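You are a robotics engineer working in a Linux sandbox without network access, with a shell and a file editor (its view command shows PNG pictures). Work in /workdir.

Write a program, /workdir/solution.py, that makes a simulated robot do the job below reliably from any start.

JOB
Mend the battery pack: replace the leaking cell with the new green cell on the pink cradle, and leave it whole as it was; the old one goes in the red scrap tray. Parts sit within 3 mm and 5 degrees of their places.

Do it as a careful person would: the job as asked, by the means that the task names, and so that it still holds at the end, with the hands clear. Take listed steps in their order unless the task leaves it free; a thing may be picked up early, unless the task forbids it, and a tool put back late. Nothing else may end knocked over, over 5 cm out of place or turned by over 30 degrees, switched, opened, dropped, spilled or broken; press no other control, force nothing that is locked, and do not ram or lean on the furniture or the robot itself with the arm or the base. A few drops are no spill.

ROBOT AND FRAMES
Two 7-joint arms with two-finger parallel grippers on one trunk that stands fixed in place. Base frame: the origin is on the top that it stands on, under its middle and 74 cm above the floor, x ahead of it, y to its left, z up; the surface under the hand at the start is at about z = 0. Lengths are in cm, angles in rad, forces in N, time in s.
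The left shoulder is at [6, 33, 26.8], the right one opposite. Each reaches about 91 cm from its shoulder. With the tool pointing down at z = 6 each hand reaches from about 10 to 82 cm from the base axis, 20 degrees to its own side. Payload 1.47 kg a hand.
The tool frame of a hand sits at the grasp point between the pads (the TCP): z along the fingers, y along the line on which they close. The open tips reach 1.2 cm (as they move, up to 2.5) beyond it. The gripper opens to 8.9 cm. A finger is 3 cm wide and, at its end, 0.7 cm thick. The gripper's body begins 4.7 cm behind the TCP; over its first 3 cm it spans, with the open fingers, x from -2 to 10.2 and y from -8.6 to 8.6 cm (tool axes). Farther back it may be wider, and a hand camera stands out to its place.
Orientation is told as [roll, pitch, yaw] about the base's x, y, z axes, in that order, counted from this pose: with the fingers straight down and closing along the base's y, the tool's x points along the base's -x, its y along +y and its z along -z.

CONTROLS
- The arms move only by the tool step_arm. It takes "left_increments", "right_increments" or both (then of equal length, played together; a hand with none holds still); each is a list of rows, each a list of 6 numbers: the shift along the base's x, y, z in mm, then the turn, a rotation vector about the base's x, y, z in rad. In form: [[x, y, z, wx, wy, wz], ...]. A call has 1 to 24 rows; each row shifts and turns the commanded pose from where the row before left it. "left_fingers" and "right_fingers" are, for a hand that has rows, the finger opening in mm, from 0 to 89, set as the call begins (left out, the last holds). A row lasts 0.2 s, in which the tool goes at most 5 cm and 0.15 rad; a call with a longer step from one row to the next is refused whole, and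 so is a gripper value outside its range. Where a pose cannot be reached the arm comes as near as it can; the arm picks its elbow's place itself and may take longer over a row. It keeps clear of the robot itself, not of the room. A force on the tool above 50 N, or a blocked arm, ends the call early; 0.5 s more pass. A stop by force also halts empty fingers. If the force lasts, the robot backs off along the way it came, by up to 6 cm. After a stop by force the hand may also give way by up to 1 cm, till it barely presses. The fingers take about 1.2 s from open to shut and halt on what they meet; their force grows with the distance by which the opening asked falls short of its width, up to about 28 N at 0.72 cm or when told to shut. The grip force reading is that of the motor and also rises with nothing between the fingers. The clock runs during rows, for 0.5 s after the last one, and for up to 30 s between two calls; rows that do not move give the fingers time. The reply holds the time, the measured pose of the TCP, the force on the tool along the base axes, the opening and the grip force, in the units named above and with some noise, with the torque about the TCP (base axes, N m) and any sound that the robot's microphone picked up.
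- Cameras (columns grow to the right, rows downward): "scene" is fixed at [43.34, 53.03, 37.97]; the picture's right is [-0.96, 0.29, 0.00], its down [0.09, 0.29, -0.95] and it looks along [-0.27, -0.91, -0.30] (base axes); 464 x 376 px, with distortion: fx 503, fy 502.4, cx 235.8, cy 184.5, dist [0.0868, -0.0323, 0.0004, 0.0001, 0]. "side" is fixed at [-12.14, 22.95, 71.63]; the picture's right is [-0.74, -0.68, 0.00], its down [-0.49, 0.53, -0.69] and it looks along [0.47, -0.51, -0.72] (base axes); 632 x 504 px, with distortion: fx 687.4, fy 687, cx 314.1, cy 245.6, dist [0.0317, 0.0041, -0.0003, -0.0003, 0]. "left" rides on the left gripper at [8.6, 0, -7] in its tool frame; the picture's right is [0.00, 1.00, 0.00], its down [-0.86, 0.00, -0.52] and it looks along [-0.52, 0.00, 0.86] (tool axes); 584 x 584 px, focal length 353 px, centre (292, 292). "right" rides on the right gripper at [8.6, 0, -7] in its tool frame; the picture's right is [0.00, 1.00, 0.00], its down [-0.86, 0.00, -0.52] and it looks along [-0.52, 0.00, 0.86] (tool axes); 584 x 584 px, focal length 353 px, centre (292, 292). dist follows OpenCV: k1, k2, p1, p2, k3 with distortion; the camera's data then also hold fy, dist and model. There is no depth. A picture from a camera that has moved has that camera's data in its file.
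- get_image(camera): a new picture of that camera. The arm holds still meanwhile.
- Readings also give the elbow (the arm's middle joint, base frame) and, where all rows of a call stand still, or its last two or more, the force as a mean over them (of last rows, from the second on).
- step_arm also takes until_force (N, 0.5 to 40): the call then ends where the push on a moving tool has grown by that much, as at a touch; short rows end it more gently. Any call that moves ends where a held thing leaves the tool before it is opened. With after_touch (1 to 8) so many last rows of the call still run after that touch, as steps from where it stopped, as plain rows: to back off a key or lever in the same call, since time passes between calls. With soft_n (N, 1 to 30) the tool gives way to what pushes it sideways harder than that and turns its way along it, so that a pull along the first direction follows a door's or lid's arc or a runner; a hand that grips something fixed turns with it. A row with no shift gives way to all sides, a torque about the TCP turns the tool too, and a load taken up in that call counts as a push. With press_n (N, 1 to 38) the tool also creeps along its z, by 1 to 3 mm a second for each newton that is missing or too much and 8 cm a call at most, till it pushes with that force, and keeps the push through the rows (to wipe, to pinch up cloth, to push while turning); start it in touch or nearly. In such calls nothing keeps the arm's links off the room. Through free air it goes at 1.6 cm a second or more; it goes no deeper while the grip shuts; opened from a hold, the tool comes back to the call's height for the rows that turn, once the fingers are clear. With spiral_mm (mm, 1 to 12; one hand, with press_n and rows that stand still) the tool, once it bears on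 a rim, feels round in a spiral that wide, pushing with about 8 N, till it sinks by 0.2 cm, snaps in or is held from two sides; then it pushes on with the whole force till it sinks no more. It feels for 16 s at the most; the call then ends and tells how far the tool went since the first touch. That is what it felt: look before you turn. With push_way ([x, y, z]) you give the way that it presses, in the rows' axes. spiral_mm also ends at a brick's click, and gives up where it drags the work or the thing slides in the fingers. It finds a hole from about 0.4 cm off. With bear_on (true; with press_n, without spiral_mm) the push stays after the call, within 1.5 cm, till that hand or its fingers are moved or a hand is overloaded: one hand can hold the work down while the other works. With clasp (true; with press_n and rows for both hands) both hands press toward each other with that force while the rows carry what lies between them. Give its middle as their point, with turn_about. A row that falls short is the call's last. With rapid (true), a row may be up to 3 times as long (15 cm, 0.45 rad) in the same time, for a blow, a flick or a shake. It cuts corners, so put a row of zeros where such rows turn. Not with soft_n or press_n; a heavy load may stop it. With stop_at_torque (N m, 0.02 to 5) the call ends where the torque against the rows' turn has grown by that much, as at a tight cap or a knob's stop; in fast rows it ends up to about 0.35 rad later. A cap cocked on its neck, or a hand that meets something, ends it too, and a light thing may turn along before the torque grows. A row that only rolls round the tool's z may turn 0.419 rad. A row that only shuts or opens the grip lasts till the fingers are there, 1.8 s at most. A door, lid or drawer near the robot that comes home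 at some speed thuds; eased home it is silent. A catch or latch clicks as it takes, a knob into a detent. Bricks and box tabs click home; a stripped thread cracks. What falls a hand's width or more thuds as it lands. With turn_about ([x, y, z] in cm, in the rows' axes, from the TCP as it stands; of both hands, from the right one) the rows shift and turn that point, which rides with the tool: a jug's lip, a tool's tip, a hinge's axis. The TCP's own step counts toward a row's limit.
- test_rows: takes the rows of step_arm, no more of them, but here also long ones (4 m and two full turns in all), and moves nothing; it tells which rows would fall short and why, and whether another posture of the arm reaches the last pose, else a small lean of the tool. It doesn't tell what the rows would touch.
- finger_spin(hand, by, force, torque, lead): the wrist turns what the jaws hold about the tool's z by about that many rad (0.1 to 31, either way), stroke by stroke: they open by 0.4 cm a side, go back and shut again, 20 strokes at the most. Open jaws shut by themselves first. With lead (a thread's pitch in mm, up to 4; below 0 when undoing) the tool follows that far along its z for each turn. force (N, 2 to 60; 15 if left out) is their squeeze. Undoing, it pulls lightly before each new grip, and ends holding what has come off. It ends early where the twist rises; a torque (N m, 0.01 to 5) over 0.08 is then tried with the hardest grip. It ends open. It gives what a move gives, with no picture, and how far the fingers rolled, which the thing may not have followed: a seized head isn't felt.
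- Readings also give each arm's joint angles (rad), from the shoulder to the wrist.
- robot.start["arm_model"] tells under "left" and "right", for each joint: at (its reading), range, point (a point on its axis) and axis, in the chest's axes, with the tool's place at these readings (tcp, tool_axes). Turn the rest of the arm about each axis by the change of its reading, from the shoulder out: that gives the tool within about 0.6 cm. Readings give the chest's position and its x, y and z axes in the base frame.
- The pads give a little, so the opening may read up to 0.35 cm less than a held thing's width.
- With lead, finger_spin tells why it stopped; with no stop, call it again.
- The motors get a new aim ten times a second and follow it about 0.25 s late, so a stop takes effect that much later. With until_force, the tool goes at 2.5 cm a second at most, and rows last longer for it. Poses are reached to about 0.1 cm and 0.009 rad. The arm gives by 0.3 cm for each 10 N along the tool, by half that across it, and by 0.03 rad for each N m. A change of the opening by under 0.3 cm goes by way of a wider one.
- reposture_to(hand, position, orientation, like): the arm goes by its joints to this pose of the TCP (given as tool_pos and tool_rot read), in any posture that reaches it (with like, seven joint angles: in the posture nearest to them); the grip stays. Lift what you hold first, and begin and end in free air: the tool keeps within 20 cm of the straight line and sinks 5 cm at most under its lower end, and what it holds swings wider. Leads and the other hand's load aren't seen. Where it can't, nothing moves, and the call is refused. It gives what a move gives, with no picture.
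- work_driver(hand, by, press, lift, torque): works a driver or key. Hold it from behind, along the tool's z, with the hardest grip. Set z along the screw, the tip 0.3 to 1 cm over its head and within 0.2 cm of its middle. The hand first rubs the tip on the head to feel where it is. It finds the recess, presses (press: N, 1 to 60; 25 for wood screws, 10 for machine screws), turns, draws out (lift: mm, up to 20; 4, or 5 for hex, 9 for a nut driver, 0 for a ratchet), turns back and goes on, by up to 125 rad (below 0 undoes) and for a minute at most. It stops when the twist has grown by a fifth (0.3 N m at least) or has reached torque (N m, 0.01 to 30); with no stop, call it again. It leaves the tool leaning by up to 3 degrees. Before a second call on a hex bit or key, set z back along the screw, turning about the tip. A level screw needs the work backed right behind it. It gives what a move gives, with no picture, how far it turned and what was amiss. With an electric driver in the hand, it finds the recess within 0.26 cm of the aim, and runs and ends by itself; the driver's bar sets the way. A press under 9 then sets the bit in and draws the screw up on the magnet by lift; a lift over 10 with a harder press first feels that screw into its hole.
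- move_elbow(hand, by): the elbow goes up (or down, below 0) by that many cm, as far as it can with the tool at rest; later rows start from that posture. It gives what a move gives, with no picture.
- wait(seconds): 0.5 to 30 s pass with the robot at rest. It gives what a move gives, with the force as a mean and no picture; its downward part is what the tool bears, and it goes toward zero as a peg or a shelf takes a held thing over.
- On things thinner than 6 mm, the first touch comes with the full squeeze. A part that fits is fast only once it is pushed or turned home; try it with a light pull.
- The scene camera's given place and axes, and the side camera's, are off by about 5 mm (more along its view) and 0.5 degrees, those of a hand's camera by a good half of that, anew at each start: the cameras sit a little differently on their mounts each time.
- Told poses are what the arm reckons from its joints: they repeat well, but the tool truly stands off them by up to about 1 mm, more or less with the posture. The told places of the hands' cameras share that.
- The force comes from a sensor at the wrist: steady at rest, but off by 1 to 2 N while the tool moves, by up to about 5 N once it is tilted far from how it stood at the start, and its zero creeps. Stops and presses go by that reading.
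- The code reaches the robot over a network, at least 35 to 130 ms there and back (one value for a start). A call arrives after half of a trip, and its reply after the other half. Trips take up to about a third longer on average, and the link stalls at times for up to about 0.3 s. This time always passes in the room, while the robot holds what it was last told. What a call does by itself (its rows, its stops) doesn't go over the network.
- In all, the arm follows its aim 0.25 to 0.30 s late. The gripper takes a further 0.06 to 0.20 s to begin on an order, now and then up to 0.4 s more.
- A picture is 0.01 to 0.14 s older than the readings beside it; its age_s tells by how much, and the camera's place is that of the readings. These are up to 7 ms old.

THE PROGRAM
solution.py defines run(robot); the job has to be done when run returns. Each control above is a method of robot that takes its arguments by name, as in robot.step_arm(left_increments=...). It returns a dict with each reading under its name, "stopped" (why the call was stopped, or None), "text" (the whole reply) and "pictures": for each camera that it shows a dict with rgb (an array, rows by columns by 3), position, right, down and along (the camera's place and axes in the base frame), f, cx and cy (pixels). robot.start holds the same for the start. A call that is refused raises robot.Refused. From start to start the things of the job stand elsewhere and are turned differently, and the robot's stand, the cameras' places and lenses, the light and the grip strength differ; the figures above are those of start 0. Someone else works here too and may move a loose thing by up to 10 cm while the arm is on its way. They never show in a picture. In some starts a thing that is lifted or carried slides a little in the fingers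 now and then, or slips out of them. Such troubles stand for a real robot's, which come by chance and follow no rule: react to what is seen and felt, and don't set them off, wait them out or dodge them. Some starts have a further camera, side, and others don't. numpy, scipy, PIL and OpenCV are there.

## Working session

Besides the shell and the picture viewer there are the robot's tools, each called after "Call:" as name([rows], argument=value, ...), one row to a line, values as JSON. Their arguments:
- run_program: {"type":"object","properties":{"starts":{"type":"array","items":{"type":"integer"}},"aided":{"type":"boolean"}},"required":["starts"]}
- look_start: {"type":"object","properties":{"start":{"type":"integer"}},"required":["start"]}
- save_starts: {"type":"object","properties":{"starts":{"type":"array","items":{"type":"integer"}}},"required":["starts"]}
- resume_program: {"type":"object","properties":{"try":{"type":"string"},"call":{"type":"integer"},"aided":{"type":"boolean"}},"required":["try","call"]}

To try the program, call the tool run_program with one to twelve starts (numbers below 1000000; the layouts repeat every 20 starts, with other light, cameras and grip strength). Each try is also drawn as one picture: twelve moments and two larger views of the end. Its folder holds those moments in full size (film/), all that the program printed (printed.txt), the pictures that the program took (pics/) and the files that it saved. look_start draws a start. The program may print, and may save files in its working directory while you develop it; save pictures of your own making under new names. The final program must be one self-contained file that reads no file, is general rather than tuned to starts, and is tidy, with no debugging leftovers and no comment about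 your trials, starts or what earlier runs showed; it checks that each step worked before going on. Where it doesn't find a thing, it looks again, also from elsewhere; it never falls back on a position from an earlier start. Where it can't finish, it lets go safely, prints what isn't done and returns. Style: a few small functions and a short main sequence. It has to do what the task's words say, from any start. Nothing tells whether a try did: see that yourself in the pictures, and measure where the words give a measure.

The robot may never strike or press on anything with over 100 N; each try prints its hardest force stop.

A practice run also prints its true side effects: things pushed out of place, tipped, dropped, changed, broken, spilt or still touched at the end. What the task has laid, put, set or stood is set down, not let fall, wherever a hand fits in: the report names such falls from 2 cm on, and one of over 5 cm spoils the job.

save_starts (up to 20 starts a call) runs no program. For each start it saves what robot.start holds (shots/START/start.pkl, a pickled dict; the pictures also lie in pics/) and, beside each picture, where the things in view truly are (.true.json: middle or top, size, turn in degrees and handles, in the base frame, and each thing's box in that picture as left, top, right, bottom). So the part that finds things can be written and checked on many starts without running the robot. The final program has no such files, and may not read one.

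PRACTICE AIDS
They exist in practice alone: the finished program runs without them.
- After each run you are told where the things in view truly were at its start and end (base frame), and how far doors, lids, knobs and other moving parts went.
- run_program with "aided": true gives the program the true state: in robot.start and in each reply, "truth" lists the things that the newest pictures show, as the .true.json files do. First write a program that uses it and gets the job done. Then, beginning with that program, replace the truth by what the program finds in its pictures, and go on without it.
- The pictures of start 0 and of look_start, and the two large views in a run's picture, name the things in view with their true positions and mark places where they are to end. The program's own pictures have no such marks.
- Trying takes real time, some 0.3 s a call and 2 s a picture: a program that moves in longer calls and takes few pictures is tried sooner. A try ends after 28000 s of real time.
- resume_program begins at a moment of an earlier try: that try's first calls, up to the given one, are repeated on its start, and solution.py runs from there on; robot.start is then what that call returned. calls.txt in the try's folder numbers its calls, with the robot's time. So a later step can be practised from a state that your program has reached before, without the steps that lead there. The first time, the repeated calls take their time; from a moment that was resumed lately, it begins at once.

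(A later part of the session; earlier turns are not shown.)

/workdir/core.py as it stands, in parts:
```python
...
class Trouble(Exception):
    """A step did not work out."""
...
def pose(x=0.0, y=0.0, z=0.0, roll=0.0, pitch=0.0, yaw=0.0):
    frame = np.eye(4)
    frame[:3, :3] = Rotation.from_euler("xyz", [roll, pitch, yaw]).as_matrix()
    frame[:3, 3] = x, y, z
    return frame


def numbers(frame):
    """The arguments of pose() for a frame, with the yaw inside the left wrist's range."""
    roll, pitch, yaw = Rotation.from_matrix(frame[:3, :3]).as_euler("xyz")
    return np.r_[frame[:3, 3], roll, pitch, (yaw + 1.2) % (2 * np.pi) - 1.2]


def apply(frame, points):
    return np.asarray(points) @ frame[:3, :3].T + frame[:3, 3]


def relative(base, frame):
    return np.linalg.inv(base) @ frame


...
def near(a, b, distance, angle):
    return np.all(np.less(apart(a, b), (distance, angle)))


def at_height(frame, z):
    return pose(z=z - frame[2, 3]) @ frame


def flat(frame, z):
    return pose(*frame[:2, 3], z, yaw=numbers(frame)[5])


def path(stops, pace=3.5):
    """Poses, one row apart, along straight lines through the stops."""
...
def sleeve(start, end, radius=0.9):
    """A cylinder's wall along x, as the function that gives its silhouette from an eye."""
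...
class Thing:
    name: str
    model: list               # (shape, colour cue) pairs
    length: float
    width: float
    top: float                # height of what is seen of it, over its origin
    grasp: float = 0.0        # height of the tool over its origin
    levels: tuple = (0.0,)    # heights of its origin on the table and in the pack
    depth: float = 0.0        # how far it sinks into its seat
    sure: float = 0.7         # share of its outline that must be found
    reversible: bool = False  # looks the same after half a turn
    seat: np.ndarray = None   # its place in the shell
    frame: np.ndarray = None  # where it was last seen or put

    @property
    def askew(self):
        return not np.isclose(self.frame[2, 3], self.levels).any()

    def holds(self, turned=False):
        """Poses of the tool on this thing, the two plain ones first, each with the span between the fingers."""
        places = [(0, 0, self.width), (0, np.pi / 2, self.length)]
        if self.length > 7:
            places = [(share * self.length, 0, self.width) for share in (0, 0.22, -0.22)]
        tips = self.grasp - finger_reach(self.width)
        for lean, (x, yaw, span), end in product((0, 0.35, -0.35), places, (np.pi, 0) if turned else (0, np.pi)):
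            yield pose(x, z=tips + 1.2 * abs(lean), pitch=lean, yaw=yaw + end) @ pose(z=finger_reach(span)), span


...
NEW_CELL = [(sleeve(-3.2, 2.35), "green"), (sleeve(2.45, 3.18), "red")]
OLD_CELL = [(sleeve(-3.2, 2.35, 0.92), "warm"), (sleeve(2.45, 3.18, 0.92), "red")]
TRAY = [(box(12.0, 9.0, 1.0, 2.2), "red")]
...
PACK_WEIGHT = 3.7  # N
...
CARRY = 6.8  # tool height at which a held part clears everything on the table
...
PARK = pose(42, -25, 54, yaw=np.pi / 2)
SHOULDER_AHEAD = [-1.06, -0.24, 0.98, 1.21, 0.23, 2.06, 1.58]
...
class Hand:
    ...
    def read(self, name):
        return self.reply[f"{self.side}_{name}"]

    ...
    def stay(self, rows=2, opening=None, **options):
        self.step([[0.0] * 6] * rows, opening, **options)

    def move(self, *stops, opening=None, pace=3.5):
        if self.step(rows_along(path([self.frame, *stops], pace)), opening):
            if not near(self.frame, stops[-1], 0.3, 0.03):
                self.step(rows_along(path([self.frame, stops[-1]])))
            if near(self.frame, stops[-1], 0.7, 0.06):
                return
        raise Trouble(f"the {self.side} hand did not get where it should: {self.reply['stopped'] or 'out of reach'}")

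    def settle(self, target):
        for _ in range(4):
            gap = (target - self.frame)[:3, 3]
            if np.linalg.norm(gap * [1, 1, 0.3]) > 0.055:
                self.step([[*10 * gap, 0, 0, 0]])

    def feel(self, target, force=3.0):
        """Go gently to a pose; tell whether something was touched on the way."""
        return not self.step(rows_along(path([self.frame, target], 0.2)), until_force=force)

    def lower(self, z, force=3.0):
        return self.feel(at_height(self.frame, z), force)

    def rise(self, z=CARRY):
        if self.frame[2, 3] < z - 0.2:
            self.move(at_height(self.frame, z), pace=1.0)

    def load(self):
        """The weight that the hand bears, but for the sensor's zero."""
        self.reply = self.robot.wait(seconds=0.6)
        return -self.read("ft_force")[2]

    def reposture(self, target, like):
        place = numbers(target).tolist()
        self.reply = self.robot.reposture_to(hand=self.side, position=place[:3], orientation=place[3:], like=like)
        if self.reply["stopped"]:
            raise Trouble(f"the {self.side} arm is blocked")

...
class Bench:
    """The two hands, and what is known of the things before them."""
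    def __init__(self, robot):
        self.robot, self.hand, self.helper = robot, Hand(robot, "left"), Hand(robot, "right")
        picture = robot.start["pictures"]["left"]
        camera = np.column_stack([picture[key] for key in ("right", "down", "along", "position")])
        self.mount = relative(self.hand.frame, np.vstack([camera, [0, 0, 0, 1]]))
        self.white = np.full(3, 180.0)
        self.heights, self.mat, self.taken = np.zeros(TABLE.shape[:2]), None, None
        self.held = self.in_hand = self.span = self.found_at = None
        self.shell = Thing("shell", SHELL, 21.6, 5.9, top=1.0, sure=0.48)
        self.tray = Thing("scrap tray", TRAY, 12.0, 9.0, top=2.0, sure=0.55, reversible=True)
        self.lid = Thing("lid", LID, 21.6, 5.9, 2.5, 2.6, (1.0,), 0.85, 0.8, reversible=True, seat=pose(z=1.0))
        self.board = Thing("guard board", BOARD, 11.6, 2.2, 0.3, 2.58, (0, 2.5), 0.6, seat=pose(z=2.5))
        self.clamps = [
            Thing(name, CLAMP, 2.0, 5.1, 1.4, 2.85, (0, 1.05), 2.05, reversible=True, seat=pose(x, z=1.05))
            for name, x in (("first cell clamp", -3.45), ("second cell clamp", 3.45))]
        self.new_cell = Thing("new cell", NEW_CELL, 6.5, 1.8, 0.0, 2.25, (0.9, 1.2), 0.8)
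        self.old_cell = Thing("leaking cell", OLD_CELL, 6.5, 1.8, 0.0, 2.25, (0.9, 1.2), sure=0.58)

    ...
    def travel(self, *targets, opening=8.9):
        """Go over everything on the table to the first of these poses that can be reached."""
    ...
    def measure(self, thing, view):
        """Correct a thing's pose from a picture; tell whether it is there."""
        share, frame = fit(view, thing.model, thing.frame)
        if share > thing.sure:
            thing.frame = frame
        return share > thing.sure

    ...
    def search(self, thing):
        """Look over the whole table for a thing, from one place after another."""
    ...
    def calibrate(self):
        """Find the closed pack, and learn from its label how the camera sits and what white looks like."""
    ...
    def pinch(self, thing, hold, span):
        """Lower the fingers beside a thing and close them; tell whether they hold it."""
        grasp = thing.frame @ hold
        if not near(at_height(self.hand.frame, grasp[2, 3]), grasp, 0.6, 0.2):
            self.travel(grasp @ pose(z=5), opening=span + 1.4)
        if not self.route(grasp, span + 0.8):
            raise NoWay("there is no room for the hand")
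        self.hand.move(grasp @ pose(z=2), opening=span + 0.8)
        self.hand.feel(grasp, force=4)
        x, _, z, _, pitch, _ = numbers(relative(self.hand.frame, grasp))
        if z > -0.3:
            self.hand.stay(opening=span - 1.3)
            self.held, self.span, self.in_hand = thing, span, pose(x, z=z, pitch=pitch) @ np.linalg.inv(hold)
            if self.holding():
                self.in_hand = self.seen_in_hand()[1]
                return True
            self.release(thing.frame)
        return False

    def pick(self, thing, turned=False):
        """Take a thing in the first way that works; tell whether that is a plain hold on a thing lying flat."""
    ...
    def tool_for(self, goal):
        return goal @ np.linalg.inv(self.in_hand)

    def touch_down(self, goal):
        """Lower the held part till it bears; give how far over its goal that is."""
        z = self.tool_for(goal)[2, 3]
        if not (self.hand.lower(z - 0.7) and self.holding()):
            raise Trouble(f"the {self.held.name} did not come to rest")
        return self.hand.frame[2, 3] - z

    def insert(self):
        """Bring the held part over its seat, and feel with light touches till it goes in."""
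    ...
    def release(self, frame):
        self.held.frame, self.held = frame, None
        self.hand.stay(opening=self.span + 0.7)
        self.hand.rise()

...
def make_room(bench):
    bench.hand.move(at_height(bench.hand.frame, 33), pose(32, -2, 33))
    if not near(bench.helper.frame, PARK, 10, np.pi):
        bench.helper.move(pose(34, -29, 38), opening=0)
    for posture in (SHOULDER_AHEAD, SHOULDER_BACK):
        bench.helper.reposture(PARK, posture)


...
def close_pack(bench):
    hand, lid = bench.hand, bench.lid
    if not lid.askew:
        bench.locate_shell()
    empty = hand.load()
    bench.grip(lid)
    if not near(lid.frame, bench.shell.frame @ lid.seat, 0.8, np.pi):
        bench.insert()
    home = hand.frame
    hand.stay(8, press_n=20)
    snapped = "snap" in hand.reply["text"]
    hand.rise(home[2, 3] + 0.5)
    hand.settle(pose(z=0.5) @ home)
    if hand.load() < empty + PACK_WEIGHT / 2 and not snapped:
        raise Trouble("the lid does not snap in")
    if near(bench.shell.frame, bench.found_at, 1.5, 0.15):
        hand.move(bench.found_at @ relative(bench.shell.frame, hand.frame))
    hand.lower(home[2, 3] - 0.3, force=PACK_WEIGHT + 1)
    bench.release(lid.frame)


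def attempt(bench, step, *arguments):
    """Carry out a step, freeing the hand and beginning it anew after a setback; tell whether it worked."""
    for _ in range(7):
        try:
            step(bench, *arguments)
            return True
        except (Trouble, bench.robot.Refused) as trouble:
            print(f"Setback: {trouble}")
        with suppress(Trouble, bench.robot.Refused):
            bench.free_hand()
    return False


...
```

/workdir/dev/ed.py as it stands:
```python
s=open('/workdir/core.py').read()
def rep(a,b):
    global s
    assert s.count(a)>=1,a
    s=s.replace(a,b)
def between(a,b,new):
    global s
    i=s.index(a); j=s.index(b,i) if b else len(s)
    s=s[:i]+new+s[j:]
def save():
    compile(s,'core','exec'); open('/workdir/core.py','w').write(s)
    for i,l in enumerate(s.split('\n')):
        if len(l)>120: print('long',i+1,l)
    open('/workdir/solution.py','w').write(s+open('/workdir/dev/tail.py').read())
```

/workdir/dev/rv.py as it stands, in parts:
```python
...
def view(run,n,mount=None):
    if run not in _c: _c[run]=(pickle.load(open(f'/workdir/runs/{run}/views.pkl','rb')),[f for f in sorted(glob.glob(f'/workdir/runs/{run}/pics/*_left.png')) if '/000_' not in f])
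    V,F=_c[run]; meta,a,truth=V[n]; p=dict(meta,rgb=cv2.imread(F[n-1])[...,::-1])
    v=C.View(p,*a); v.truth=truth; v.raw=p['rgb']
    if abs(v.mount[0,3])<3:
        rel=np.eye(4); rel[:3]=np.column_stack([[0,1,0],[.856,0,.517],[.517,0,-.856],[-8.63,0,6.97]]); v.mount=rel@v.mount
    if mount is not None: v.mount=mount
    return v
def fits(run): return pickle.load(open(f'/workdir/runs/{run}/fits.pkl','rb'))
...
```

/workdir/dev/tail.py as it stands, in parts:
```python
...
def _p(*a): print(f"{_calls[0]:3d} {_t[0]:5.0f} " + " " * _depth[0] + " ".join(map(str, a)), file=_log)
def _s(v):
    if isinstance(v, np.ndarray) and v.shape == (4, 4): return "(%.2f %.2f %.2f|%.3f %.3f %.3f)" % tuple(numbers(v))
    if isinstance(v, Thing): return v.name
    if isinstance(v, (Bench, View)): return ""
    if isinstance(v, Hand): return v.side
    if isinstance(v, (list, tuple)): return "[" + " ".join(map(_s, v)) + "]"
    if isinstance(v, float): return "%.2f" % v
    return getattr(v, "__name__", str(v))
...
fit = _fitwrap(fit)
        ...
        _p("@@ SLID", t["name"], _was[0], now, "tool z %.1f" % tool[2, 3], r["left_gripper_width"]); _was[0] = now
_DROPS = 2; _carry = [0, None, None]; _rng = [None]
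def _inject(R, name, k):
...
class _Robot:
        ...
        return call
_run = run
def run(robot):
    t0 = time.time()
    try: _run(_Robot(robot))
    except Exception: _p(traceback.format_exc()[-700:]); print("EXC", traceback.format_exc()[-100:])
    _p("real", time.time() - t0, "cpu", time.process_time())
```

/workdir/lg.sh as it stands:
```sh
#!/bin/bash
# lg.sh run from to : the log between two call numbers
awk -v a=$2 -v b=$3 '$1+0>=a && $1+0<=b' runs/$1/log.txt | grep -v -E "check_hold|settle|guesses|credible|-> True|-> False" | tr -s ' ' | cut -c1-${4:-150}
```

View /workdir/pics/a.png

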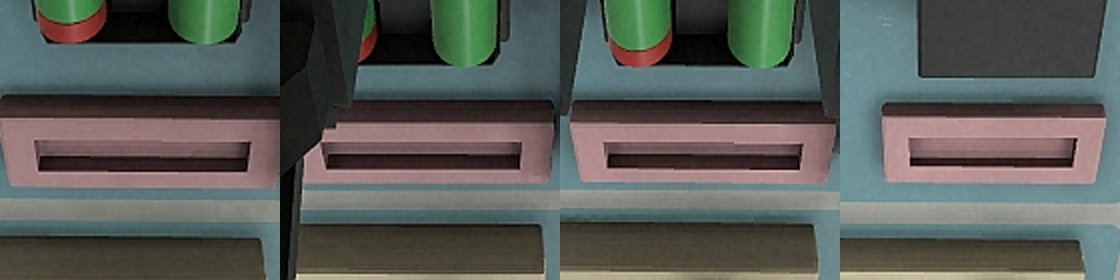

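```bash
cd /workdir && sed -i 's/^_DROPS = 2/_DROPS = 0/' dev/tail.py && python3 - <<'E'
t=open('/workdir/dev/tail.py').read()
t=t.replace('''    try: _run(_Robot(robot))
''','''    try:
        r = _Robot(robot)
        if _CRADLE: _to_cradle(r)
        _run(r)
''')
t=t.replace('''_run = run
''','''_CRADLE = 1
def _to_cradle(r):
    b = Bench(r); make_room(b); b.calibrate(); b.search(b.new_cell)
    c = [t for t in _truth[0] if "cradle" in t["name"]][0]["centre"]
    b.pick(b.new_cell); b.hand.rise()
    yaw = numbers(pose(yaw=np.pi) @ b.in_hand)[5]
    for dx in (0, .1, -.1, .2, -.2):
        goal = pose(c[0] + dx, c[1], 1.2, yaw=yaw)
        if dx == 0: b.travel(at_height(b.tool_for(goal), CARRY))
        b.hand.settle(pose(z=1.2) @ b.tool_for(goal))
        if b.touch_down(goal) < .25: break
    b.release(goal); b.hand.move(pose(32, -2, 33), opening=8.9); b.hand.stay()
    b.helper.reposture(PARK, SHOULDER_AHEAD)
    r.start = dict(b.helper.reply, pictures=r.r.get_image(camera="left")["pictures"]); _n[0] += 1
    _p("@@ CRADLED", [(t["centre"], t["yaw"]) for t in _truth[0] if "green cell" in t["name"] and "centre" in t])
_run = run
''')
open('/workdir/dev/tail.py','w').write(t)
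import sys; sys.path.insert(0,'/workdir/dev')
from ed import *
rep('''        if z > -0.3:
''','''        if -z < (1.2 if thing is self.lid else 0.3):
''')
save()
E
```

```text
(no output)
```

Call:
run_program(starts=[70,71,72,74], aided=true)

```text
start 70: the program ran to its end; ended at 440 s after 391 calls; force stops 0; side effects: none; picture: runs/018_start70/film.png
truly, at the start (base frame, cm): green cell middle [34.1, -17.0, 0.9], turned 47.0 degrees; battery pack lid middle [23.3, -16.0, 2.2], turned -90.0 degrees; scrap top [24.8, -38.2, 0.4], turned 0.0 degrees; battery leaflet middle [51.3, -17.6, 13.3], turned -88.0 degrees; red scrap tray middle [24.8, -38.2, 1.1], turned 0.0 degrees; copier memory module middle [39.3, 10.9, 2.3], turned -90.0 degrees; black power module middle [29.8, 12.4, 2.7], turned -90.0 degrees; copier memory module middle [39.3, 14.9, 2.3], turned -90.0 degrees; pink cradle middle [23.3, 1.2, 0.5], turned 0.0 degrees; knurled thumb nut middle [22.8, 10.2, 2.4], turned 90.0 degrees; square case fan middle [39.3, 19.9, 3.4], turned -90.0 degrees; parts rack middle [32.3, 15.4, 0.9], turned -90.0 degrees; battery pack shell middle [23.3, -17.3, 1.5], turned -90.0 degrees; gold heat sink middle [29.8, 19.4, 2.8], turned -90.0 degrees; knurled thumb nut middle [22.8, 15.7, 2.4], turned 90.0 degrees; purple boot stick middle [22.8, 20.4, 3.3], turned -90.0 degrees
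truly, at the end (base frame, cm): green cell middle [21.7, -16.1, 1.2], turned -90.0 degrees; battery pack lid middle [23.3, -16.0, 2.2], turned -90.0 degrees; leaking cell middle [24.8, -38.2, 1.3], turned 0.0 degrees; scrap top [24.8, -38.2, 0.4], turned 0.0 degrees; battery pack shell middle [23.3, -17.3, 1.5], turned -90.0 degrees; battery leaflet middle [51.3, -17.6, 13.3], turned -88.0 degrees; red scrap tray middle [24.8, -38.2, 1.1], turned 0.0 degrees; pink cradle middle [23.3, 1.1, 0.5], turned 0.0 degrees; knurled thumb nut middle [22.8, 10.2, 2.4], turned 90.0 degrees; black power module middle [29.8, 12.4, 2.7], turned -90.0 degrees; copier memory module middle [39.3, 10.9, 2.3], turned -90.0 degrees
Setback: the second cell clamp has slid in the fingers
The pack is mended.

start 71: the program ran to its end; ended at 427 s after 363 calls; force stops 0; side effects: none; picture: runs/018_start71/film.png
truly, at the start (base frame, cm): green cell middle [38.6, -11.8, 0.9], turned -177.0 degrees; battery pack lid middle [28.3, -16.0, 2.2], turned -90.0 degrees; scrap top [18.6, -20.7, 0.4], turned 92.0 degrees; battery leaflet middle [60.0, -17.2, 13.3], turned -94.0 degrees; copier memory module middle [44.3, 10.9, 2.3], turned -90.0 degrees; copier memory module middle [44.3, 14.9, 2.3], turned -90.0 degrees; black power module middle [34.8, 12.4, 2.7], turned -90.0 degrees; pink cradle middle [28.3, 1.2, 0.5], turned 0.0 degrees; square case fan middle [44.3, 19.9, 3.4], turned -90.0 degrees; parts rack middle [37.3, 15.4, 0.9], turned -90.0 degrees; red scrap tray middle [18.6, -20.7, 1.1], turned 92.0 degrees; battery pack shell middle [28.3, -17.3, 1.5], turned -90.0 degrees; knurled thumb nut middle [27.8, 10.2, 2.4], turned 90.0 degrees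; gold heat sink middle [34.8, 19.4, 2.8], turned -90.0 degrees; knurled thumb nut middle [27.8, 15.7, 2.4], turned 90.0 degrees; purple boot stick middle [27.8, 20.4, 3.3], turned -90.0 degrees
truly, at the end (base frame, cm): green cell middle [26.7, -16.0, 1.2], turned -91.0 degrees; battery pack lid middle [28.4, -16.0, 2.2], turned -90.0 degrees; leaking cell middle [18.4, -20.6, 1.3], turned -90.0 degrees; scrap top [18.6, -20.7, 0.4], turned 92.0 degrees; battery pack shell middle [28.4, -17.3, 1.5], turned -90.0 degrees; red scrap tray middle [18.6, -20.7, 1.1], turned 92.0 degrees; pink cradle middle [28.3, 1.2, 0.5], turned 0.0 degrees; battery leaflet middle [60.0, -17.2, 13.3], turned -94.0 degrees; knurled thumb nut middle [27.8, 10.2, 2.4], turned 90.0 degrees; black power module middle [34.8, 12.4, 2.7], turned -90.0 degrees
The pack is mended.

start 72: the program ran to its end; ended at 465 s after 398 calls; force stops 0; side effects: none; picture: runs/018_start72/film.png
truly, at the start (base frame, cm): green cell middle [18.0, -6.3, 0.9], turned 62.0 degrees; battery pack lid middle [28.3, -11.0, 2.2], turned -90.0 degrees; scrap top [29.8, -33.2, 0.4], turned 0.0 degrees; pink cradle middle [28.3, 6.2, 0.5], turned 0.0 degrees; battery pack shell middle [28.3, -12.3, 1.5], turned -90.0 degrees; battery leaflet middle [56.4, -21.7, 13.3], turned -104.0 degrees; copier memory module middle [44.3, 15.9, 2.3], turned -90.0 degrees; black power module middle [34.8, 17.4, 2.7], turned -90.0 degrees; red scrap tray middle [29.8, -33.2, 1.1], turned 0.0 degrees; knurled thumb nut middle [27.8, 15.2, 2.4], turned 90.0 degrees; copier memory module middle [44.3, 19.9, 2.3], turned -90.0 degrees; parts rack middle [37.3, 20.4, 0.9], turned -90.0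 degrees; knurled thumb nut middle [27.8, 20.7, 2.4], turned 90.0 degrees; gold heat sink middle [34.8, 24.4, 2.8], turned -90.0 degrees; square case fan middle [44.3, 24.9, 3.4], turned -90.0 degrees; purple boot stick middle [27.8, 25.4, 3.3], turned -90.0 degrees
truly, at the end (base frame, cm): green cell middle [26.7, -11.1, 1.2], turned -90.0 degrees; battery pack lid middle [28.4, -11.0, 2.2], turned -90.0 degrees; leaking cell middle [29.8, -33.1, 1.3], turned -90.0 degrees; scrap top [29.8, -33.2, 0.4], turned 0.0 degrees; battery pack shell middle [28.4, -12.3, 1.5], turned -90.0 degrees; red scrap tray middle [29.8, -33.2, 1.1], turned 0.0 degrees; battery leaflet middle [56.4, -21.7, 13.3], turned -104.0 degrees; pink cradle middle [28.3, 6.1, 0.5], turned 0.0 degrees
Setback: the new cell does not sit in its place
Setback: the new cell does not go into its place
The pack is mended.

start 74: the program ran to its end; ended at 806 s after 664 calls; force stops 0; side effects: bp shell was pushed out of place; picture: runs/018_start74/film.png
truly, at the start (base frame, cm): green cell middle [2.0, -15.8, 0.9], turned -34.0 degrees; battery pack lid middle [18.3, -16.0, 2.2], turned -90.0 degrees; scrap top [19.8, -38.2, 0.4], turned 0.0 degrees; battery leaflet middle [41.1, -25.6, 13.3], turned -85.0 degrees; copier memory module middle [34.3, 10.9, 2.3], turned -90.0 degrees; copier memory module middle [34.3, 14.9, 2.3], turned -90.0 degrees; black power module middle [24.8, 12.4, 2.7], turned -90.0 degrees; square case fan middle [34.3, 19.9, 3.4], turned -90.0 degrees; pink cradle middle [18.3, 1.2, 0.5], turned 0.0 degrees; parts rack middle [27.3, 15.4, 0.9], turned -90.0 degrees; knurled thumb nut middle [17.8, 10.2, 2.4], turned 90.0 degrees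; red scrap tray middle [19.8, -38.2, 1.1], turned 0.0 degrees; battery pack shell middle [18.3, -17.3, 1.5], turned -90.0 degrees
truly, at the end (base frame, cm): green cell middle [9.8, -14.6, 1.2], turned -82.0 degrees; battery pack lid middle [11.5, -14.3, 2.4], turned -82.0 degrees; leaking cell middle [19.7, -38.2, 1.3], turned 0.0 degrees; scrap top [19.8, -38.2, 0.4], turned 0.0 degrees; battery leaflet middle [41.1, -25.6, 13.3], turned -85.0 degrees; battery pack shell middle [11.7, -15.6, 1.5], turned -82.0 degrees; red scrap tray middle [19.8, -38.2, 1.1], turned 0.0 degrees; pink cradle middle [18.3, 1.2, 0.5], turned 0.0 degrees; knurled thumb nut middle [17.8, 10.2, 2.4], turned 90.0 degrees; copier memory module middle [34.3, 10.9, 2.3], turned -90.0 degrees; black power module middle [24.8, 12.4, 2.7], turned -90.0 degrees
Setback: the new cell does not sit in its place
Setback: the new cell does not go into its place
Setback: the second cell clamp has slid in the fingers
Setback: the second cell clamp has slid in the fingers
Setback: the left hand did not get where it should: out of reach
Setback: the lid lay awkwardly and has to be taken anew
Setback: the lid lay awkwardly and has to be taken anew
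Setback: the lid lay awkwardly and has to be taken anew
Setback: the lid does not snap in
Setback: the lid lay awkwardly and has to be taken anew
Setback: the lid lay awkwardly and has to be taken anew
Not done: close the pack
```

```bash
cd /workdir && grep -n -E "attempt install new|attempt install second" runs/018_start7[24]/log.txt | cut -c1-90; a=$(grep "attempt install new" runs/018_start72/log.txt | awk '{print $1}'); b=$(grep "attempt install second" runs/018_start72/log.txt | awk '{print $1}'); ./lg.sh 018_start72 $a $b 135 | head -50
```

```text
(no output)
```

```bash
cd /workdir && cat > st.sh <<'E'
#!/bin/bash
# st.sh run "step words" [width]: the log of one step
tr -s ' ' < runs/$1/log.txt | awk -v k="attempt $2" '/ attempt /{on=index($0,k)>0} on' | grep -v -E "check_hold|settle|-> True|-> False|free_spot|-> \(" | cut -c1-${3:-135}
E
chmod +x st.sh; ./st.sh 018_start72 "install new" | head -60
```

```text
202 263 attempt install new cell
206 268 fit v33 green cell 0.81 (28.54 6.11 0.90|0.000 0.000 3.144) err [ 0.24 0.01 -0.4 ] yaw 180.0 tilt 1
210 270 fit v34 green cell 0.79 (28.56 6.13 0.90|0.000 0.000 3.143) err [ 0.26 0.03 -0.4 ] yaw 180.0 tilt 1
210 270 pinch new cell (0.00 0.00 2.25|0.000 0.000 3.142) 1.80
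215 276 fit v35 green cell 0.47 (28.63 6.14 0.93|-0.004 -0.000 3.142) err [ 0.33 0.04 -0.37] yaw -180.0 tilt 9 dx -0.04
215 276 in_hand (0.05 0.00 -2.51|0.000 -0.000 3.142) 1.81
220 282 fit v36 shell 0.64 (28.37 -11.04 0.00|0.000 0.000 1.583) err [-0.01 -0.04 -0. ] yaw -89.0 tilt 0
220 282 insert 
224 287 fit v37 green cell 0.50 (26.63 -11.00 2.30|-0.002 -0.002 4.727) err [ 0.03 0.3 -0.4 ] yaw -89.0 tilt 9 dx -0.01
224 287 touch_down (26.67 -11.01 1.20|0.000 0.000 4.725)
225 289 -> 0.25 ctl [ 0.01 -0.02]
225 289 release (26.67 -11.06 1.20|0.000 0.000 4.725)
231 294 fit v38 shell 0.69 (28.37 -11.03 0.00|0.000 0.000 1.582) err [-0.02 -0.03 -0. ] yaw -89.0 tilt 0
231 294 fit v38 green cell 0.71 (26.61 -10.54 1.20|0.000 0.000 4.708) err [-0.09 0.66 -0.3 ] yaw -89.0 tilt 11
231 294 free_hand 
236 298 fit v39 green cell 0.72 (26.68 -10.85 1.20|0.000 0.000 4.734) err [-0.02 0.35 -0.3 ] yaw -89.0 tilt 11
236 298 pinch new cell (0.00 0.00 2.25|0.000 0.000 3.142) 1.80
241 304 fit v40 green cell 0.46 (26.63 -10.71 1.22|0.002 -0.000 4.737) err [ 0.03 0.49 -0.28] yaw -88.0 tilt 11 dx -0.14
241 304 in_hand (0.17 0.00 -2.26|0.000 -0.000 3.142) 1.81
246 308 fit v41 shell 0.62 (28.34 -11.01 0.00|0.000 0.000 1.584) err [-0.04 -0.01 -0. ] yaw -89.0 tilt 0
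246 308 insert 
249 313 !! Trouble('the new cell does not go into its place')
249 313 free_hand 
249 313 lay_down 
254 318 touch_down (41.00 -11.20 0.90|0.000 0.000 4.726)
255 323 -> 0.02 ctl [-0. -0.03]
255 323 release (41.00 -11.20 0.90|0.000 0.000 4.726)
256 324 @@ MOVED green cell [18. -6.3 0.9] [ 41. -11.7 0.9] -89.0 9
262 329 fit v42 green cell 0.97 (41.02 -11.71 0.90|0.000 0.000 4.732) err [ 0.02 -0.01 0. ] yaw -89.0 tilt 9
266 331 fit v43 green cell 0.96 (41.00 -11.71 0.90|0.000 0.000 4.731) err [-0. -0.01 0. ] yaw -89.0 tilt 9
266 331 pinch new cell (0.00 0.00 2.25|0.000 0.000 3.142) 1.80
271 337 fit v44 green cell 0.68 (40.94 -11.74 0.91|0.002 0.000 4.727) err [ 0.04 -0.04 0.01] yaw -89.0 tilt 12 dx 0.02
271 337 in_hand (-0.03 0.00 -2.31|0.000 0.000 3.142) 1.81
276 342 fit v45 shell 0.62 (28.38 -11.05 0.00|0.000 0.000 1.584) err [-0. -0.05 -0. ] yaw -89.0 tilt 0
276 342 insert 
280 347 fit v46 green cell 0.62 (26.64 -11.04 2.17|-0.005 0.007 4.729) err [ 0.04 -0.04 -0.03] yaw -89.0 tilt 12 dx 0.00
280 347 touch_down (26.68 -11.02 1.20|0.000 0.000 4.726)
281 349 -> 0.02 ctl [-0.08 -0.09]
281 349 release (26.68 -11.07 1.20|0.000 0.000 4.726)
287 354 fit v47 shell 0.68 (28.35 -11.05 0.00|0.000 0.000 1.584) err [-0.04 -0.05 -0. ] yaw -89.0 tilt 0
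287 354 fit v47 green cell 0.91 (26.60 -11.05 1.20|0.000 0.000 4.730) err [-0. -0.05 -0. ] yaw -89.0 tilt 9
```

```bash
cd /workdir && ./st.sh 018_start74 "close_pack" | grep -v " spot" | head -48
```

```text
428 518 attempt close_pack
432 521 fit v70 shell 0.58 (18.24 -15.82 0.00|0.000 0.000 1.573) err [-0.06 -0.02 -0. ] yaw -90.0 tilt 0
432 521 load left
433 522 -> 0.10
437 524 fit v71 lid 1.00 (10.26 -14.34 0.00|0.000 0.000 1.576) err [-0.04 0.06 -0.05] yaw -90.0 tilt 0
437 524 pinch lid (0.00 0.00 2.60|0.000 0.000 0.000) 5.90
442 530 fit v72 lid 0.75 (10.26 -14.36 -0.01|-0.000 0.000 1.573) err [-0.04 0.04 -0.06] yaw -90.0 tilt 0 dx -0.03
442 530 in_hand (0.01 0.00 -2.67|-0.000 -0.003 0.000) 5.88
442 530 insert 
448 538 fit v73 lid 0.74 (18.20 -15.77 2.15|-0.000 0.001 1.573) err [-0.1 0.03 -0. ] yaw -90.0 tilt 0 dx 0.00
448 538 touch_down (18.24 -15.77 1.00|0.000 0.000 1.573)
449 540 -> 0.09 ctl [-0.02 -0.02]
450 542 ## step_arm heard: snap
452 544 free_hand 
452 544 lay_down 
453 545 @@ MOVED battery pack shell [ 18.3 -17.3 1.5] [ 18.3 -17.1 4.9] -90.0 0
457 548 @@ MOVED battery pack shell [ 18.3 -17.1 4.9] [ 10.7 -14.9 4.4] -88.0 1
458 549 touch_down (10.20 -14.20 0.00|0.000 0.000 1.573)
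459 551 -> 3.72 ctl [0.23 0.69]
 [False False False ... False False False]
 [False False False ... False False False]
 ...
 [False False False ... False False False]
 [False False False ... False False False]
 [False False False ... False False False]]
462 555 @@ MOVED battery pack shell [ 10.7 -14.9 4.4] [ 26.1 -18.8 4.8] -89.0 1
462 555 touch_down (26.00 -17.40 0.00|0.000 0.000 1.573)
463 559 @@ MOVED battery pack shell [ 26.1 -18.8 4.8] [ 26.1 -18.9 1.6] -90.0 0
463 559 -> 1.04 ctl [ 0.02 -0.18]
 [False False False ... False False False]
 [False False False ... False False False]
 ...
 [False False False ... False False False]
 [False False False ... False False False]
 [False False False ... False False False]]
463 559 !! Trouble('there is no room to lay the lid aside')
463 559 lay_down 
464 561 @@ MOVED battery pack shell [ 26.1 -18.9 1.6] [ 26.1 -18.8 4.7] -90.0 1
468 563 touch_down (26.00 -17.60 0.00|0.000 0.000 1.573)
469 567 @@ MOVED battery pack shell [ 26.1 -18.8 4.7] [ 26.1 -18.8 1.6] -90.0 0
469 567 -> 1.02 ctl [0.04 0.08]
 [False False False ... False False False]
 [False False False ... False False False]
 ...
 [False False False ... False False False]
 [False False False ... False False False]
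 [False False False ... False False False]]
470 569 @@ MOVED battery pack shell [ 26.1 -18.8 1.6] [ 26.1 -18.8 4.7] -90.0 0
```

```bash
cd /workdir && grep -n -E "^ *(449|45[0-5])\b" runs/018_start74/calls.txt | cut -c1-420; head -3 runs/018_start74/calls.txt | cut -c1-300; grep -E "^45[0-2] " runs/018_start74/log.txt | cut -c1-200; ./st.sh 018_start74 "close_pack" | grep -v -E "spot|False|\.\.\." | sed -n 36,75p | cut -c1-110
```

```text
449:449 537.7 s get_image
450:450 539.9 s step_arm
451:451 542.1 s step_arm
452:452 543.0 s step_arm
453:453 543.8 s step_arm
454:454 545.3 s step_arm
455:455 545.4 s test_rows
1 1.6 s step_arm
2 3.1 s step_arm
3 5.3 s reposture_to
450   542  ## step_arm heard: snap
452   544  free_hand 
452   544   lay_down 
476 576 @@ MOVED battery pack lid [ 10.6 -13.6 5.1] [ 10.5 -13.4 2.2] -88.0 0
476 576 @@ MOVED battery pack shell [ 10.7 -14.9 4.4] [ 10.5 -14.7 1.5] -88.0 0
478 579 load left
479 580 -> 0.20
483 582 fit v74 lid 1.00 (10.45 -13.32 1.01|0.004 -0.005 1.605) err [-0.05 0.07 0.06] yaw -88.0 tilt 0
487 586 fit v75 lid 1.00 (10.47 -13.32 1.01|0.005 -0.005 1.605) err [-0.02 0.08 0.06] yaw -88.0 tilt 0
487 586 pinch lid (0.00 0.00 2.60|0.000 0.000 0.000) 5.90
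492 593 fit v76 lid 0.74 (10.44 -13.35 1.04|0.002 -0.003 1.606) err [-0.06 0.05 0.09] yaw -88.0 tilt 0 dx -0.0
492 593 in_hand (-0.04 0.00 -2.65|0.000 0.002 0.000) 5.92
492 593 free_hand 
492 593 lay_down 
493 594 @@ MOVED battery pack shell [ 10.5 -14.7 1.5] [ 10.6 -14.6 4.6] -88.0 0
497 597 touch_down (10.40 -13.40 0.00|0.000 0.000 1.573)
498 598 -> 4.14 ctl [-0.02 0.04]
500 601 @@ MOVED battery pack shell [ 10.6 -14.6 4.6] [ 26.1 -18.7 4.6] -90.0 0
500 601 touch_down (26.00 -17.40 0.00|0.000 0.000 1.573)
501 606 @@ MOVED battery pack shell [ 26.1 -18.7 4.6] [ 26.1 -18.7 1.5] -90.0 0
501 606 -> 1.04 ctl [ 0.05 -0.03]
501 606 !! Trouble('there is no room to lay the lid aside')
501 606 lay_down 
502 607 @@ MOVED battery pack shell [ 26.1 -18.7 1.5] [ 26.1 -18.7 4.6] -90.0 0
506 610 touch_down (26.00 -17.40 0.00|0.000 0.000 1.573)
507 614 @@ MOVED battery pack shell [ 26.1 -18.7 4.6] [ 26.1 -18.7 1.5] -90.0 0
507 614 -> 1.03 ctl [-0.01 0. ]
508 616 @@ MOVED battery pack shell [ 26.1 -18.7 1.5] [ 26. -18.7 4.6] -90.0 0
510 619 @@ MOVED battery pack shell [ 26. -18.7 4.6] [ 10.7 -14.9 4.4] -89.0 1
511 620 ## step_arm heard: pop
511 620 @@ MOVED battery pack shell [ 10.7 -14.9 4.4] [ 11. -15.6 2.9] -86.0 7
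511 620 @@ SLID battery pack lid [-0. -0.05 -1.48 0. ] [-0.04 -0.07 -1.5 3. ] tool z 6.9 5.96
511 620 touch_down (10.20 -14.20 0.00|0.000 0.000 1.573)
512 621 @@ MOVED battery pack shell [ 11. -15.6 2.9] [ 11.6 -15.6 1.5] -81.0 0
512 621 -> 4.32 ctl [ 0.73 -0.1 ]
512 621 !! Trouble('there is no room to lay the lid aside')
513 624 release (10.96 -14.30 2.62|-0.010 0.007 1.621)
514 625 @@ MOVED battery pack lid [ 11. -14.3 3.8] [ 10.9 -14.3 3.4] -86.0 8
516 627 load left
517 629 -> 0.10
521 631 fit v77 lid 1.00 (11.00 -14.19 2.16|-0.120 -0.018 1.638) err [-0.05 0.07 0. ] yaw -86.0 tilt 8
521 631 pinch lid (0.00 0.00 2.60|0.000 0.000 0.000) 5.90
526 638 fit v78 lid 0.75 (11.07 -14.19 2.19|-0.124 -0.018 1.639) err [-0.08 0.08 0.03] yaw -86.0 tilt 8 dx -0.
```

```bash
cd /workdir && cat core.py > solution.py && cat >> solution.py <<'E'
def run(robot):
    np.set_printoptions(precision=3,suppress=True)
    h=Hand(robot,"left"); st=h.step
    def step(rows,*a,**k):
        r=st(rows,*a,**k); print(np.sum(rows,0),k,numbers(h.frame),h.read("ft_force"),h.read("ft_torque"),h.reply["stopped"]); return r
    h.step=step
    home=h.frame; print(numbers(home),h.read("joint angles"))
    h.stay(8,press_n=20); print([l for l in h.reply["text"].split("\n") if not l.startswith(("left_","right_","chest"))])
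    try: h.rise(home[2,3]+.5)
    except Trouble as e: print(e)
    h.settle(pose(z=.5)@home); print(h.load())
E
```

```text
(no output)
```

Call:
resume_program(try="018_start74", call=450, aided=true)

```text
start 74: the program ran to its end; ended at 547 s after 6 calls; force stops 0; side effects: bp lid is still touched; picture: runs/019_start74/film.png
truly, at the start (base frame, cm): green cell middle [2.0, -15.8, 0.9], turned -34.0 degrees; battery pack lid middle [18.3, -16.0, 2.2], turned -90.0 degrees; scrap top [19.8, -38.2, 0.4], turned 0.0 degrees; battery leaflet middle [41.1, -25.6, 13.3], turned -85.0 degrees; copier memory module middle [34.3, 10.9, 2.3], turned -90.0 degrees; copier memory module middle [34.3, 14.9, 2.3], turned -90.0 degrees; black power module middle [24.8, 12.4, 2.7], turned -90.0 degrees; square case fan middle [34.3, 19.9, 3.4], turned -90.0 degrees; pink cradle middle [18.3, 1.2, 0.5], turned 0.0 degrees; parts rack middle [27.3, 15.4, 0.9], turned -90.0 degrees; knurled thumb nut middle [17.8, 10.2, 2.4], turned 90.0 degrees; red scrap tray middle [19.8, -38.2, 1.1], turned 0.0 degrees; battery pack shell middle [18.3, -17.3, 1.5], turned -90.0 degrees
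truly, at the end (base frame, cm): green cell middle [16.6, -15.9, 1.8], turned -90.0 degrees; battery pack lid middle [18.3, -15.9, 2.8], turned -90.0 degrees; leaking cell middle [19.7, -38.2, 1.3], turned 0.0 degrees; scrap top [19.8, -38.2, 0.4], turned 0.0 degrees; battery pack shell middle [18.3, -17.2, 2.1], turned -90.0 degrees; pink cradle middle [18.3, 1.2, 0.5], turned 0.0 degrees; red scrap tray middle [19.8, -38.2, 1.1], turned 0.0 degrees; battery leaflet middle [41.1, -25.6, 13.3], turned -85.0 degrees; knurled thumb nut middle [17.8, 10.2, 2.4], turned 90.0 degrees; black power module middle [24.8, 12.4, 2.7], turned -90.0 degrees; copier memory module middle [34.3, 10.9, 2.3], turned -90.0 degrees; knurled thumb nut middle [17.8, 15.7, 2.4], turned 90.0 degrees; parts rack middle [27.3, 15.4, 0.9], turned -90.0 degrees; copier memory module middle [34.3, 14.9, 2.3], turned -90.0 degrees; gold heat sink middle [24.8, 19.4, 2.8], turned -90.0 degrees; purple boot stick middle [17.8, 20.4, 3.3], turned -90.0 degrees
[ 18.22  -15.82    3.76    0.      0.003   1.575] [1.279, 0.405, 0.045, 2.114, -0.03, 0.62, -0.223]
[0. 0. 0. 0. 0. 0.] {'press_n': 20} [ 18.31  -15.99    3.62   -0.      0.005   1.573] [-0.5, 8.1, 21.0] [0.18, 0.17, -0.01] None
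['t: 542.1', "left joints allow a turn about the tool's z of: [3.491, -3.84]", 'heard: snap']
[ 0.   0.   6.4 -0.  -0.  -0. ] {} [ 18.3   -15.97    3.62   -0.      0.005   1.573] [1.0, 1.2, 7.4] [0.09, 0.09, -0.01] None
[ 0.1 -0.2  6.4 -0.  -0.  -0. ] {} [ 18.14  -15.71    3.63   -0.      0.004   1.574] [0.3, 0.5, -3.3] [-0.08, 0.03, 0.01] None
the left hand did not get where it should: out of reach
[ 0.8 -1.1  6.3  0.   0.   0. ] {} [ 18.25  -15.94    4.34    0.002   0.003   1.572] [0.1, 0.5, -3.9] [-0.06, 0.03, -0.01] None
[-0.3  1.2 -0.8  0.   0.   0. ] {} [ 18.23  -15.87    4.23    0.      0.003   1.572] [0.2, 0.6, -3.9] [-0.06, 0.03, 0.0] None
4.1
```

```bash
cd /workdir && cat > dev/lev.py <<'E'
import sys; sys.path.insert(0,'/workdir/dev')
from rv import *
import os,collections
np.set_printoptions(precision=2,suppress=True,linewidth=200)
R=collections.defaultdict(list)
Ms={'green cell':(C.NEW_CELL,C.TIPPED),'leaking':(C.OLD_CELL,C.TIPPED),'clamp':(C.CLAMP,C.ASKEW),'board':(C.BOARD,C.ASKEW),'lid':(C.LID,C.ASKEW)}
for d in sorted(glob.glob('/workdir/runs/01[678]_*')):
    run=os.path.basename(d)
    for n,name,sh,T in fits(run):
        if name not in Ms or sh<.6: continue
        v=view(run,n)
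        w={'clamp':5.1,'board':2.2,'lid':5.9}.get(name,1.8)
        if abs(v.opening-w)<.25: continue
        mid={"lid": (0, 0, 1.25), "board": (0, 0, .3), "clamp": (0, 0, .7)}.get(name,(0,0,0))
        ts=[t for t in v.truth if name in t['name'] and 'centre' in t]
        if not ts: continue
        t=min(ts,key=lambda t:np.linalg.norm(C.apply(T,mid)-t['centre']))
        if np.linalg.norm(C.apply(T,mid)-t['centre'])>1.2 or T[2,2]<.99999: continue
        M,free=Ms[name]
        s,F=C.fit(v,M,T,free); s0,F0=C.fit(v,M,T)
        far=v.tool[2,3]>12; wrong=abs(C.apply(F0,mid)-t['centre'])[2]>.15
        R[name,'far' if far else 'near',round(T[2,3],1),'WRONG' if wrong else ''].append([s0,s-s0,F[2,3]-F0[2,3]])
        if wrong: print(run,n,name,t['centre'],'far' if far else 'near',np.array([s0,s,F[2,3]]),[round(C.fit(v,M,C.flat(F,z))[0],2).item() for z in (.9,1.2,1.3)])
for k,E in sorted(R.items()):
    E=np.array(E); print(*k,len(E),'s0 low',np.sort(E[:,0])[:3],'gain top',np.sort(E[:,1])[-3:],'dz',E[:,2].min().round(2),E[:,2].max().round(2))
E
python3 dev/lev.py 2>&1 | tail -45
```

```text
018_start70 15 green cell [23.3, 1.1, 1.3] far [0.9  0.95 0.57] [0.9, 0.88, 0.86]
018_start70 33 green cell [23.3, 1.1, 1.3] near [0.82 0.91 1.31] [0.82, 0.93, 0.91]
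018_start71 15 green cell [28.3, 1.1, 1.3] far [ 0.88  0.88 -0.01] [0.88, 0.88, 0.79]
018_start71 33 green cell [28.3, 1.1, 1.3] near [0.84 0.91 1.22] [0.85, 0.91, 0.91]
018_start72 15 green cell [28.3, 6.1, 1.3] far [0.86 0.98 0.14] [0.95, 0.83, 0.81]
018_start72 33 green cell [28.3, 6.1, 1.3] near [0.82 0.88 1.24] [0.81, 0.89, 0.89]
018_start72 34 green cell [28.3, 6.1, 1.3] near [0.81 0.91 1.17] [0.83, 0.9, 0.91]
018_start72 38 green cell [26.7, -11.2, 1.5] near [0.71 0.87 1.83] [0.66, 0.71, 0.71]
018_start72 39 green cell [26.7, -11.2, 1.5] near [0.73 0.92 1.73] [0.59, 0.73, 0.76]
018_start74 15 green cell [18.3, 1.3, 1.3] far [0.95 0.88 0.26] [0.95, 0.88, 0.81]
018_start74 33 green cell [18.3, 1.3, 1.3] near [0.84 0.95 1.24] [0.84, 0.94, 0.95]
018_start74 34 green cell [18.3, 1.3, 1.3] near [0.84 0.95 1.2 ] [0.84, 0.94, 0.92]
018_start74 38 green cell [16.6, -16.1, 1.5] near [0.7  0.86 1.8 ] [0.64, 0.68, 0.73]
018_start74 39 green cell [16.6, -16.1, 1.5] near [0.75 0.9  1.79] [0.59, 0.73, 0.76]
board far 0.0  5 s0 low [0.7  0.7  0.71] gain top [-0.    0.    0.01] dz 0.45 0.74
board near 0.0  33 s0 low [0.8  0.81 0.81] gain top [0.05 0.05 0.06] dz -0.11 0.01
board near 2.5  45 s0 low [0.89 0.89 0.89] gain top [0.04 0.04 0.04] dz -0.09 0.06
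clamp near 0.0  60 s0 low [0.82 0.85 0.86] gain top [0.01 0.02 0.03] dz -0.1 0.01
clamp near 1.0  90 s0 low [0.84 0.84 0.85] gain top [0.01 0.02 0.03] dz -0.13 0.03
clamp near 1.1  4 s0 low [0.9  0.91 0.91] gain top [-0.01  0.    0.01] dz -0.01 0.01
green cell far 0.9  24 s0 low [0.83 0.88 0.89] gain top [0.05 0.05 0.06] dz -1.16 0.02
green cell far 0.9 WRONG 4 s0 low [0.86 0.88 0.9 ] gain top [0.   0.05 0.12] dz -0.91 -0.33
green cell near 0.9  31 s0 low [0.84 0.9  0.91] gain top [0.03 0.03 0.09] dz -0.17 0.06
green cell near 0.9 WRONG 6 s0 low [0.81 0.82 0.82] gain top [0.1  0.1  0.11] dz 0.27 0.41
green cell near 1.2  23 s0 low [0.86 0.87 0.88] gain top [0.02 0.02 0.05] dz -0.02 0.45
green cell near 1.2 WRONG 4 s0 low [0.7  0.71 0.73] gain top [0.17 0.17 0.19] dz 0.53 0.63
green cell near 3.4  2 s0 low [0.96 0.97] gain top [0. 0.] dz -0.02 -0.0
leaking near 0.9  11 s0 low [0.68 0.72 0.76] gain top [0.1  0.13 0.18] dz -0.61 -0.24
leaking near 1.2  24 s0 low [0.7  0.73 0.77] gain top [0.03 0.04 0.07] dz -0.18 0.19
leaking near 1.3  1 s0 low [0.67] gain top [0.01] dz -0.31 -0.31
lid far 1.0  21 s0 low [0.89 1.   1.  ] gain top [0.   0.   0.11] dz -0.44 0.63
lid near 0.0  30 s0 low [1. 1. 1.] gain top [0. 0. 0.] dz -0.02 0.06
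lid near 1.0  24 s0 low [1. 1. 1.] gain top [0. 0. 0.] dz -0.06 0.01
```

```bash
cd /workdir && python3 - <<'E'
import sys; sys.path.insert(0,'/workdir/dev')
from ed import *
rep('OLD_CELL = [(sleeve(-3.2, 2.35, 0.92), "warm"), (sleeve(2.45, 3.18, 0.92), "red")]','OLD_CELL = [(sleeve(-3.2, 2.35, 0.91), "warm"), (sleeve(2.45, 3.18, 0.91), "red")]')
save()
E
cat > dev/lev2.py <<'E'
import sys; sys.path.insert(0,'/workdir/dev')
from rv import *
import os,collections
np.set_printoptions(precision=2,suppress=True,linewidth=200)
R=collections.defaultdict(list)
Ms={'green cell':C.NEW_CELL,'leaking':C.OLD_CELL}
for d in sorted(glob.glob('/workdir/runs/01[4-8]_*')):
    run=os.path.basename(d)
    for n,name,sh,T in fits(run):
        if name not in Ms or sh<.6: continue
        v=view(run,n)
        if abs(v.opening-1.8)<.25 or v.tool[2,3]>12: continue
        ts=[t for t in v.truth if name in t['name'] and 'centre' in t]
        if not ts: continue
        t=min(ts,key=lambda t:np.linalg.norm(T[:3,3]-t['centre']))
        if np.linalg.norm(T[:3,3]-t['centre'])>1.2 or t['centre'][2]>1.35: continue
        a,b=[C.fit(v,Ms[name],C.flat(T,z))[0] for z in (.9,1.2)]
        R[name,t['centre'][2]].append([b-a,max(a,b)])
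for k,E in sorted(R.items()):
    E=np.array(E); d=np.sort(E[:,0]); print(*k,len(E),'b-a',d[:4],d[-4:],'best low',np.sort(E[:,1])[:3])
E
python3 dev/lev2.py
```

```text
green cell 0.9 50 b-a [-0.19 -0.16 -0.16 -0.15] [-0.04 -0.04 -0.03  0.02] best low [0.86 0.9  0.91]
green cell 1.2 40 b-a [0.06 0.07 0.08 0.08] [0.19 0.2  0.21 0.23] best low [0.84 0.84 0.86]
green cell 1.3 6 b-a [0.07 0.08 0.09 0.09] [0.09 0.09 0.1  0.11] best low [0.89 0.9  0.91]
leaking 0.9 27 b-a [-0.32 -0.25 -0.25 -0.24] [-0.09 -0.08 -0.08 -0.07] best low [0.59 0.65 0.7 ]
leaking 1.2 46 b-a [0.01 0.03 0.04 0.05] [0.22 0.23 0.23 0.28] best low [0.68 0.68 0.72]
```

```bash
cd /workdir && python3 - <<'E'
import sys; sys.path.insert(0,'/workdir/dev')
from ed import *
rep('''        share, frame = fit(view, thing.model, thing.frame)
        if share > thing.sure:
''','''        z = thing.frame[2, 3]
        fits = [fit(view, thing.model, at_height(thing.frame, level)) for level in thing.levels if abs(level - z) < 0.5]
        share, frame = max(fits, key=lambda each: each[0] + 0.04 * np.isclose(each[1][2, 3], z))
        if share > thing.sure:
''')
rep('''(0.9, 1.2), 0.8)
''','''(0.9, 1.2), 0.8, sure=0.77)
''')
rep("# heights of its origin on the table and in the pack","# heights of its origin on the table and in the pack or cradle")
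between("    home = hand.frame\n    hand.stay(8, press_n=20)","\n\ndef attempt",'''    home = hand.frame
    hand.stay(8, press_n=20)
    snapped = "snap" in hand.reply["text"]
    hand.step([[0, 0, 4, 0, 0, 0]] * 4)
    hand.settle(pose(z=0.7) @ home)
    if hand.load() < empty + PACK_WEIGHT / 2 and not snapped:
        raise Trouble("the lid does not snap in")
    if near(bench.shell.frame, bench.found_at, 1.5, 0.15):
        hand.feel(bench.found_at @ relative(bench.shell.frame, hand.frame))
    hand.lower(home[2, 3] - 0.4, force=PACK_WEIGHT + 1)
    bench.release(lid.frame)
''')
save()
E
sed -i 's/    if isinstance(v, Thing): return v.name/    if isinstance(v, np.ndarray) and v.ndim == 2: return "map"\n    if isinstance(v, Thing): return v.name/' dev/tail.py; cat core.py dev/tail.py > solution.py
```

```text
(no output)
```

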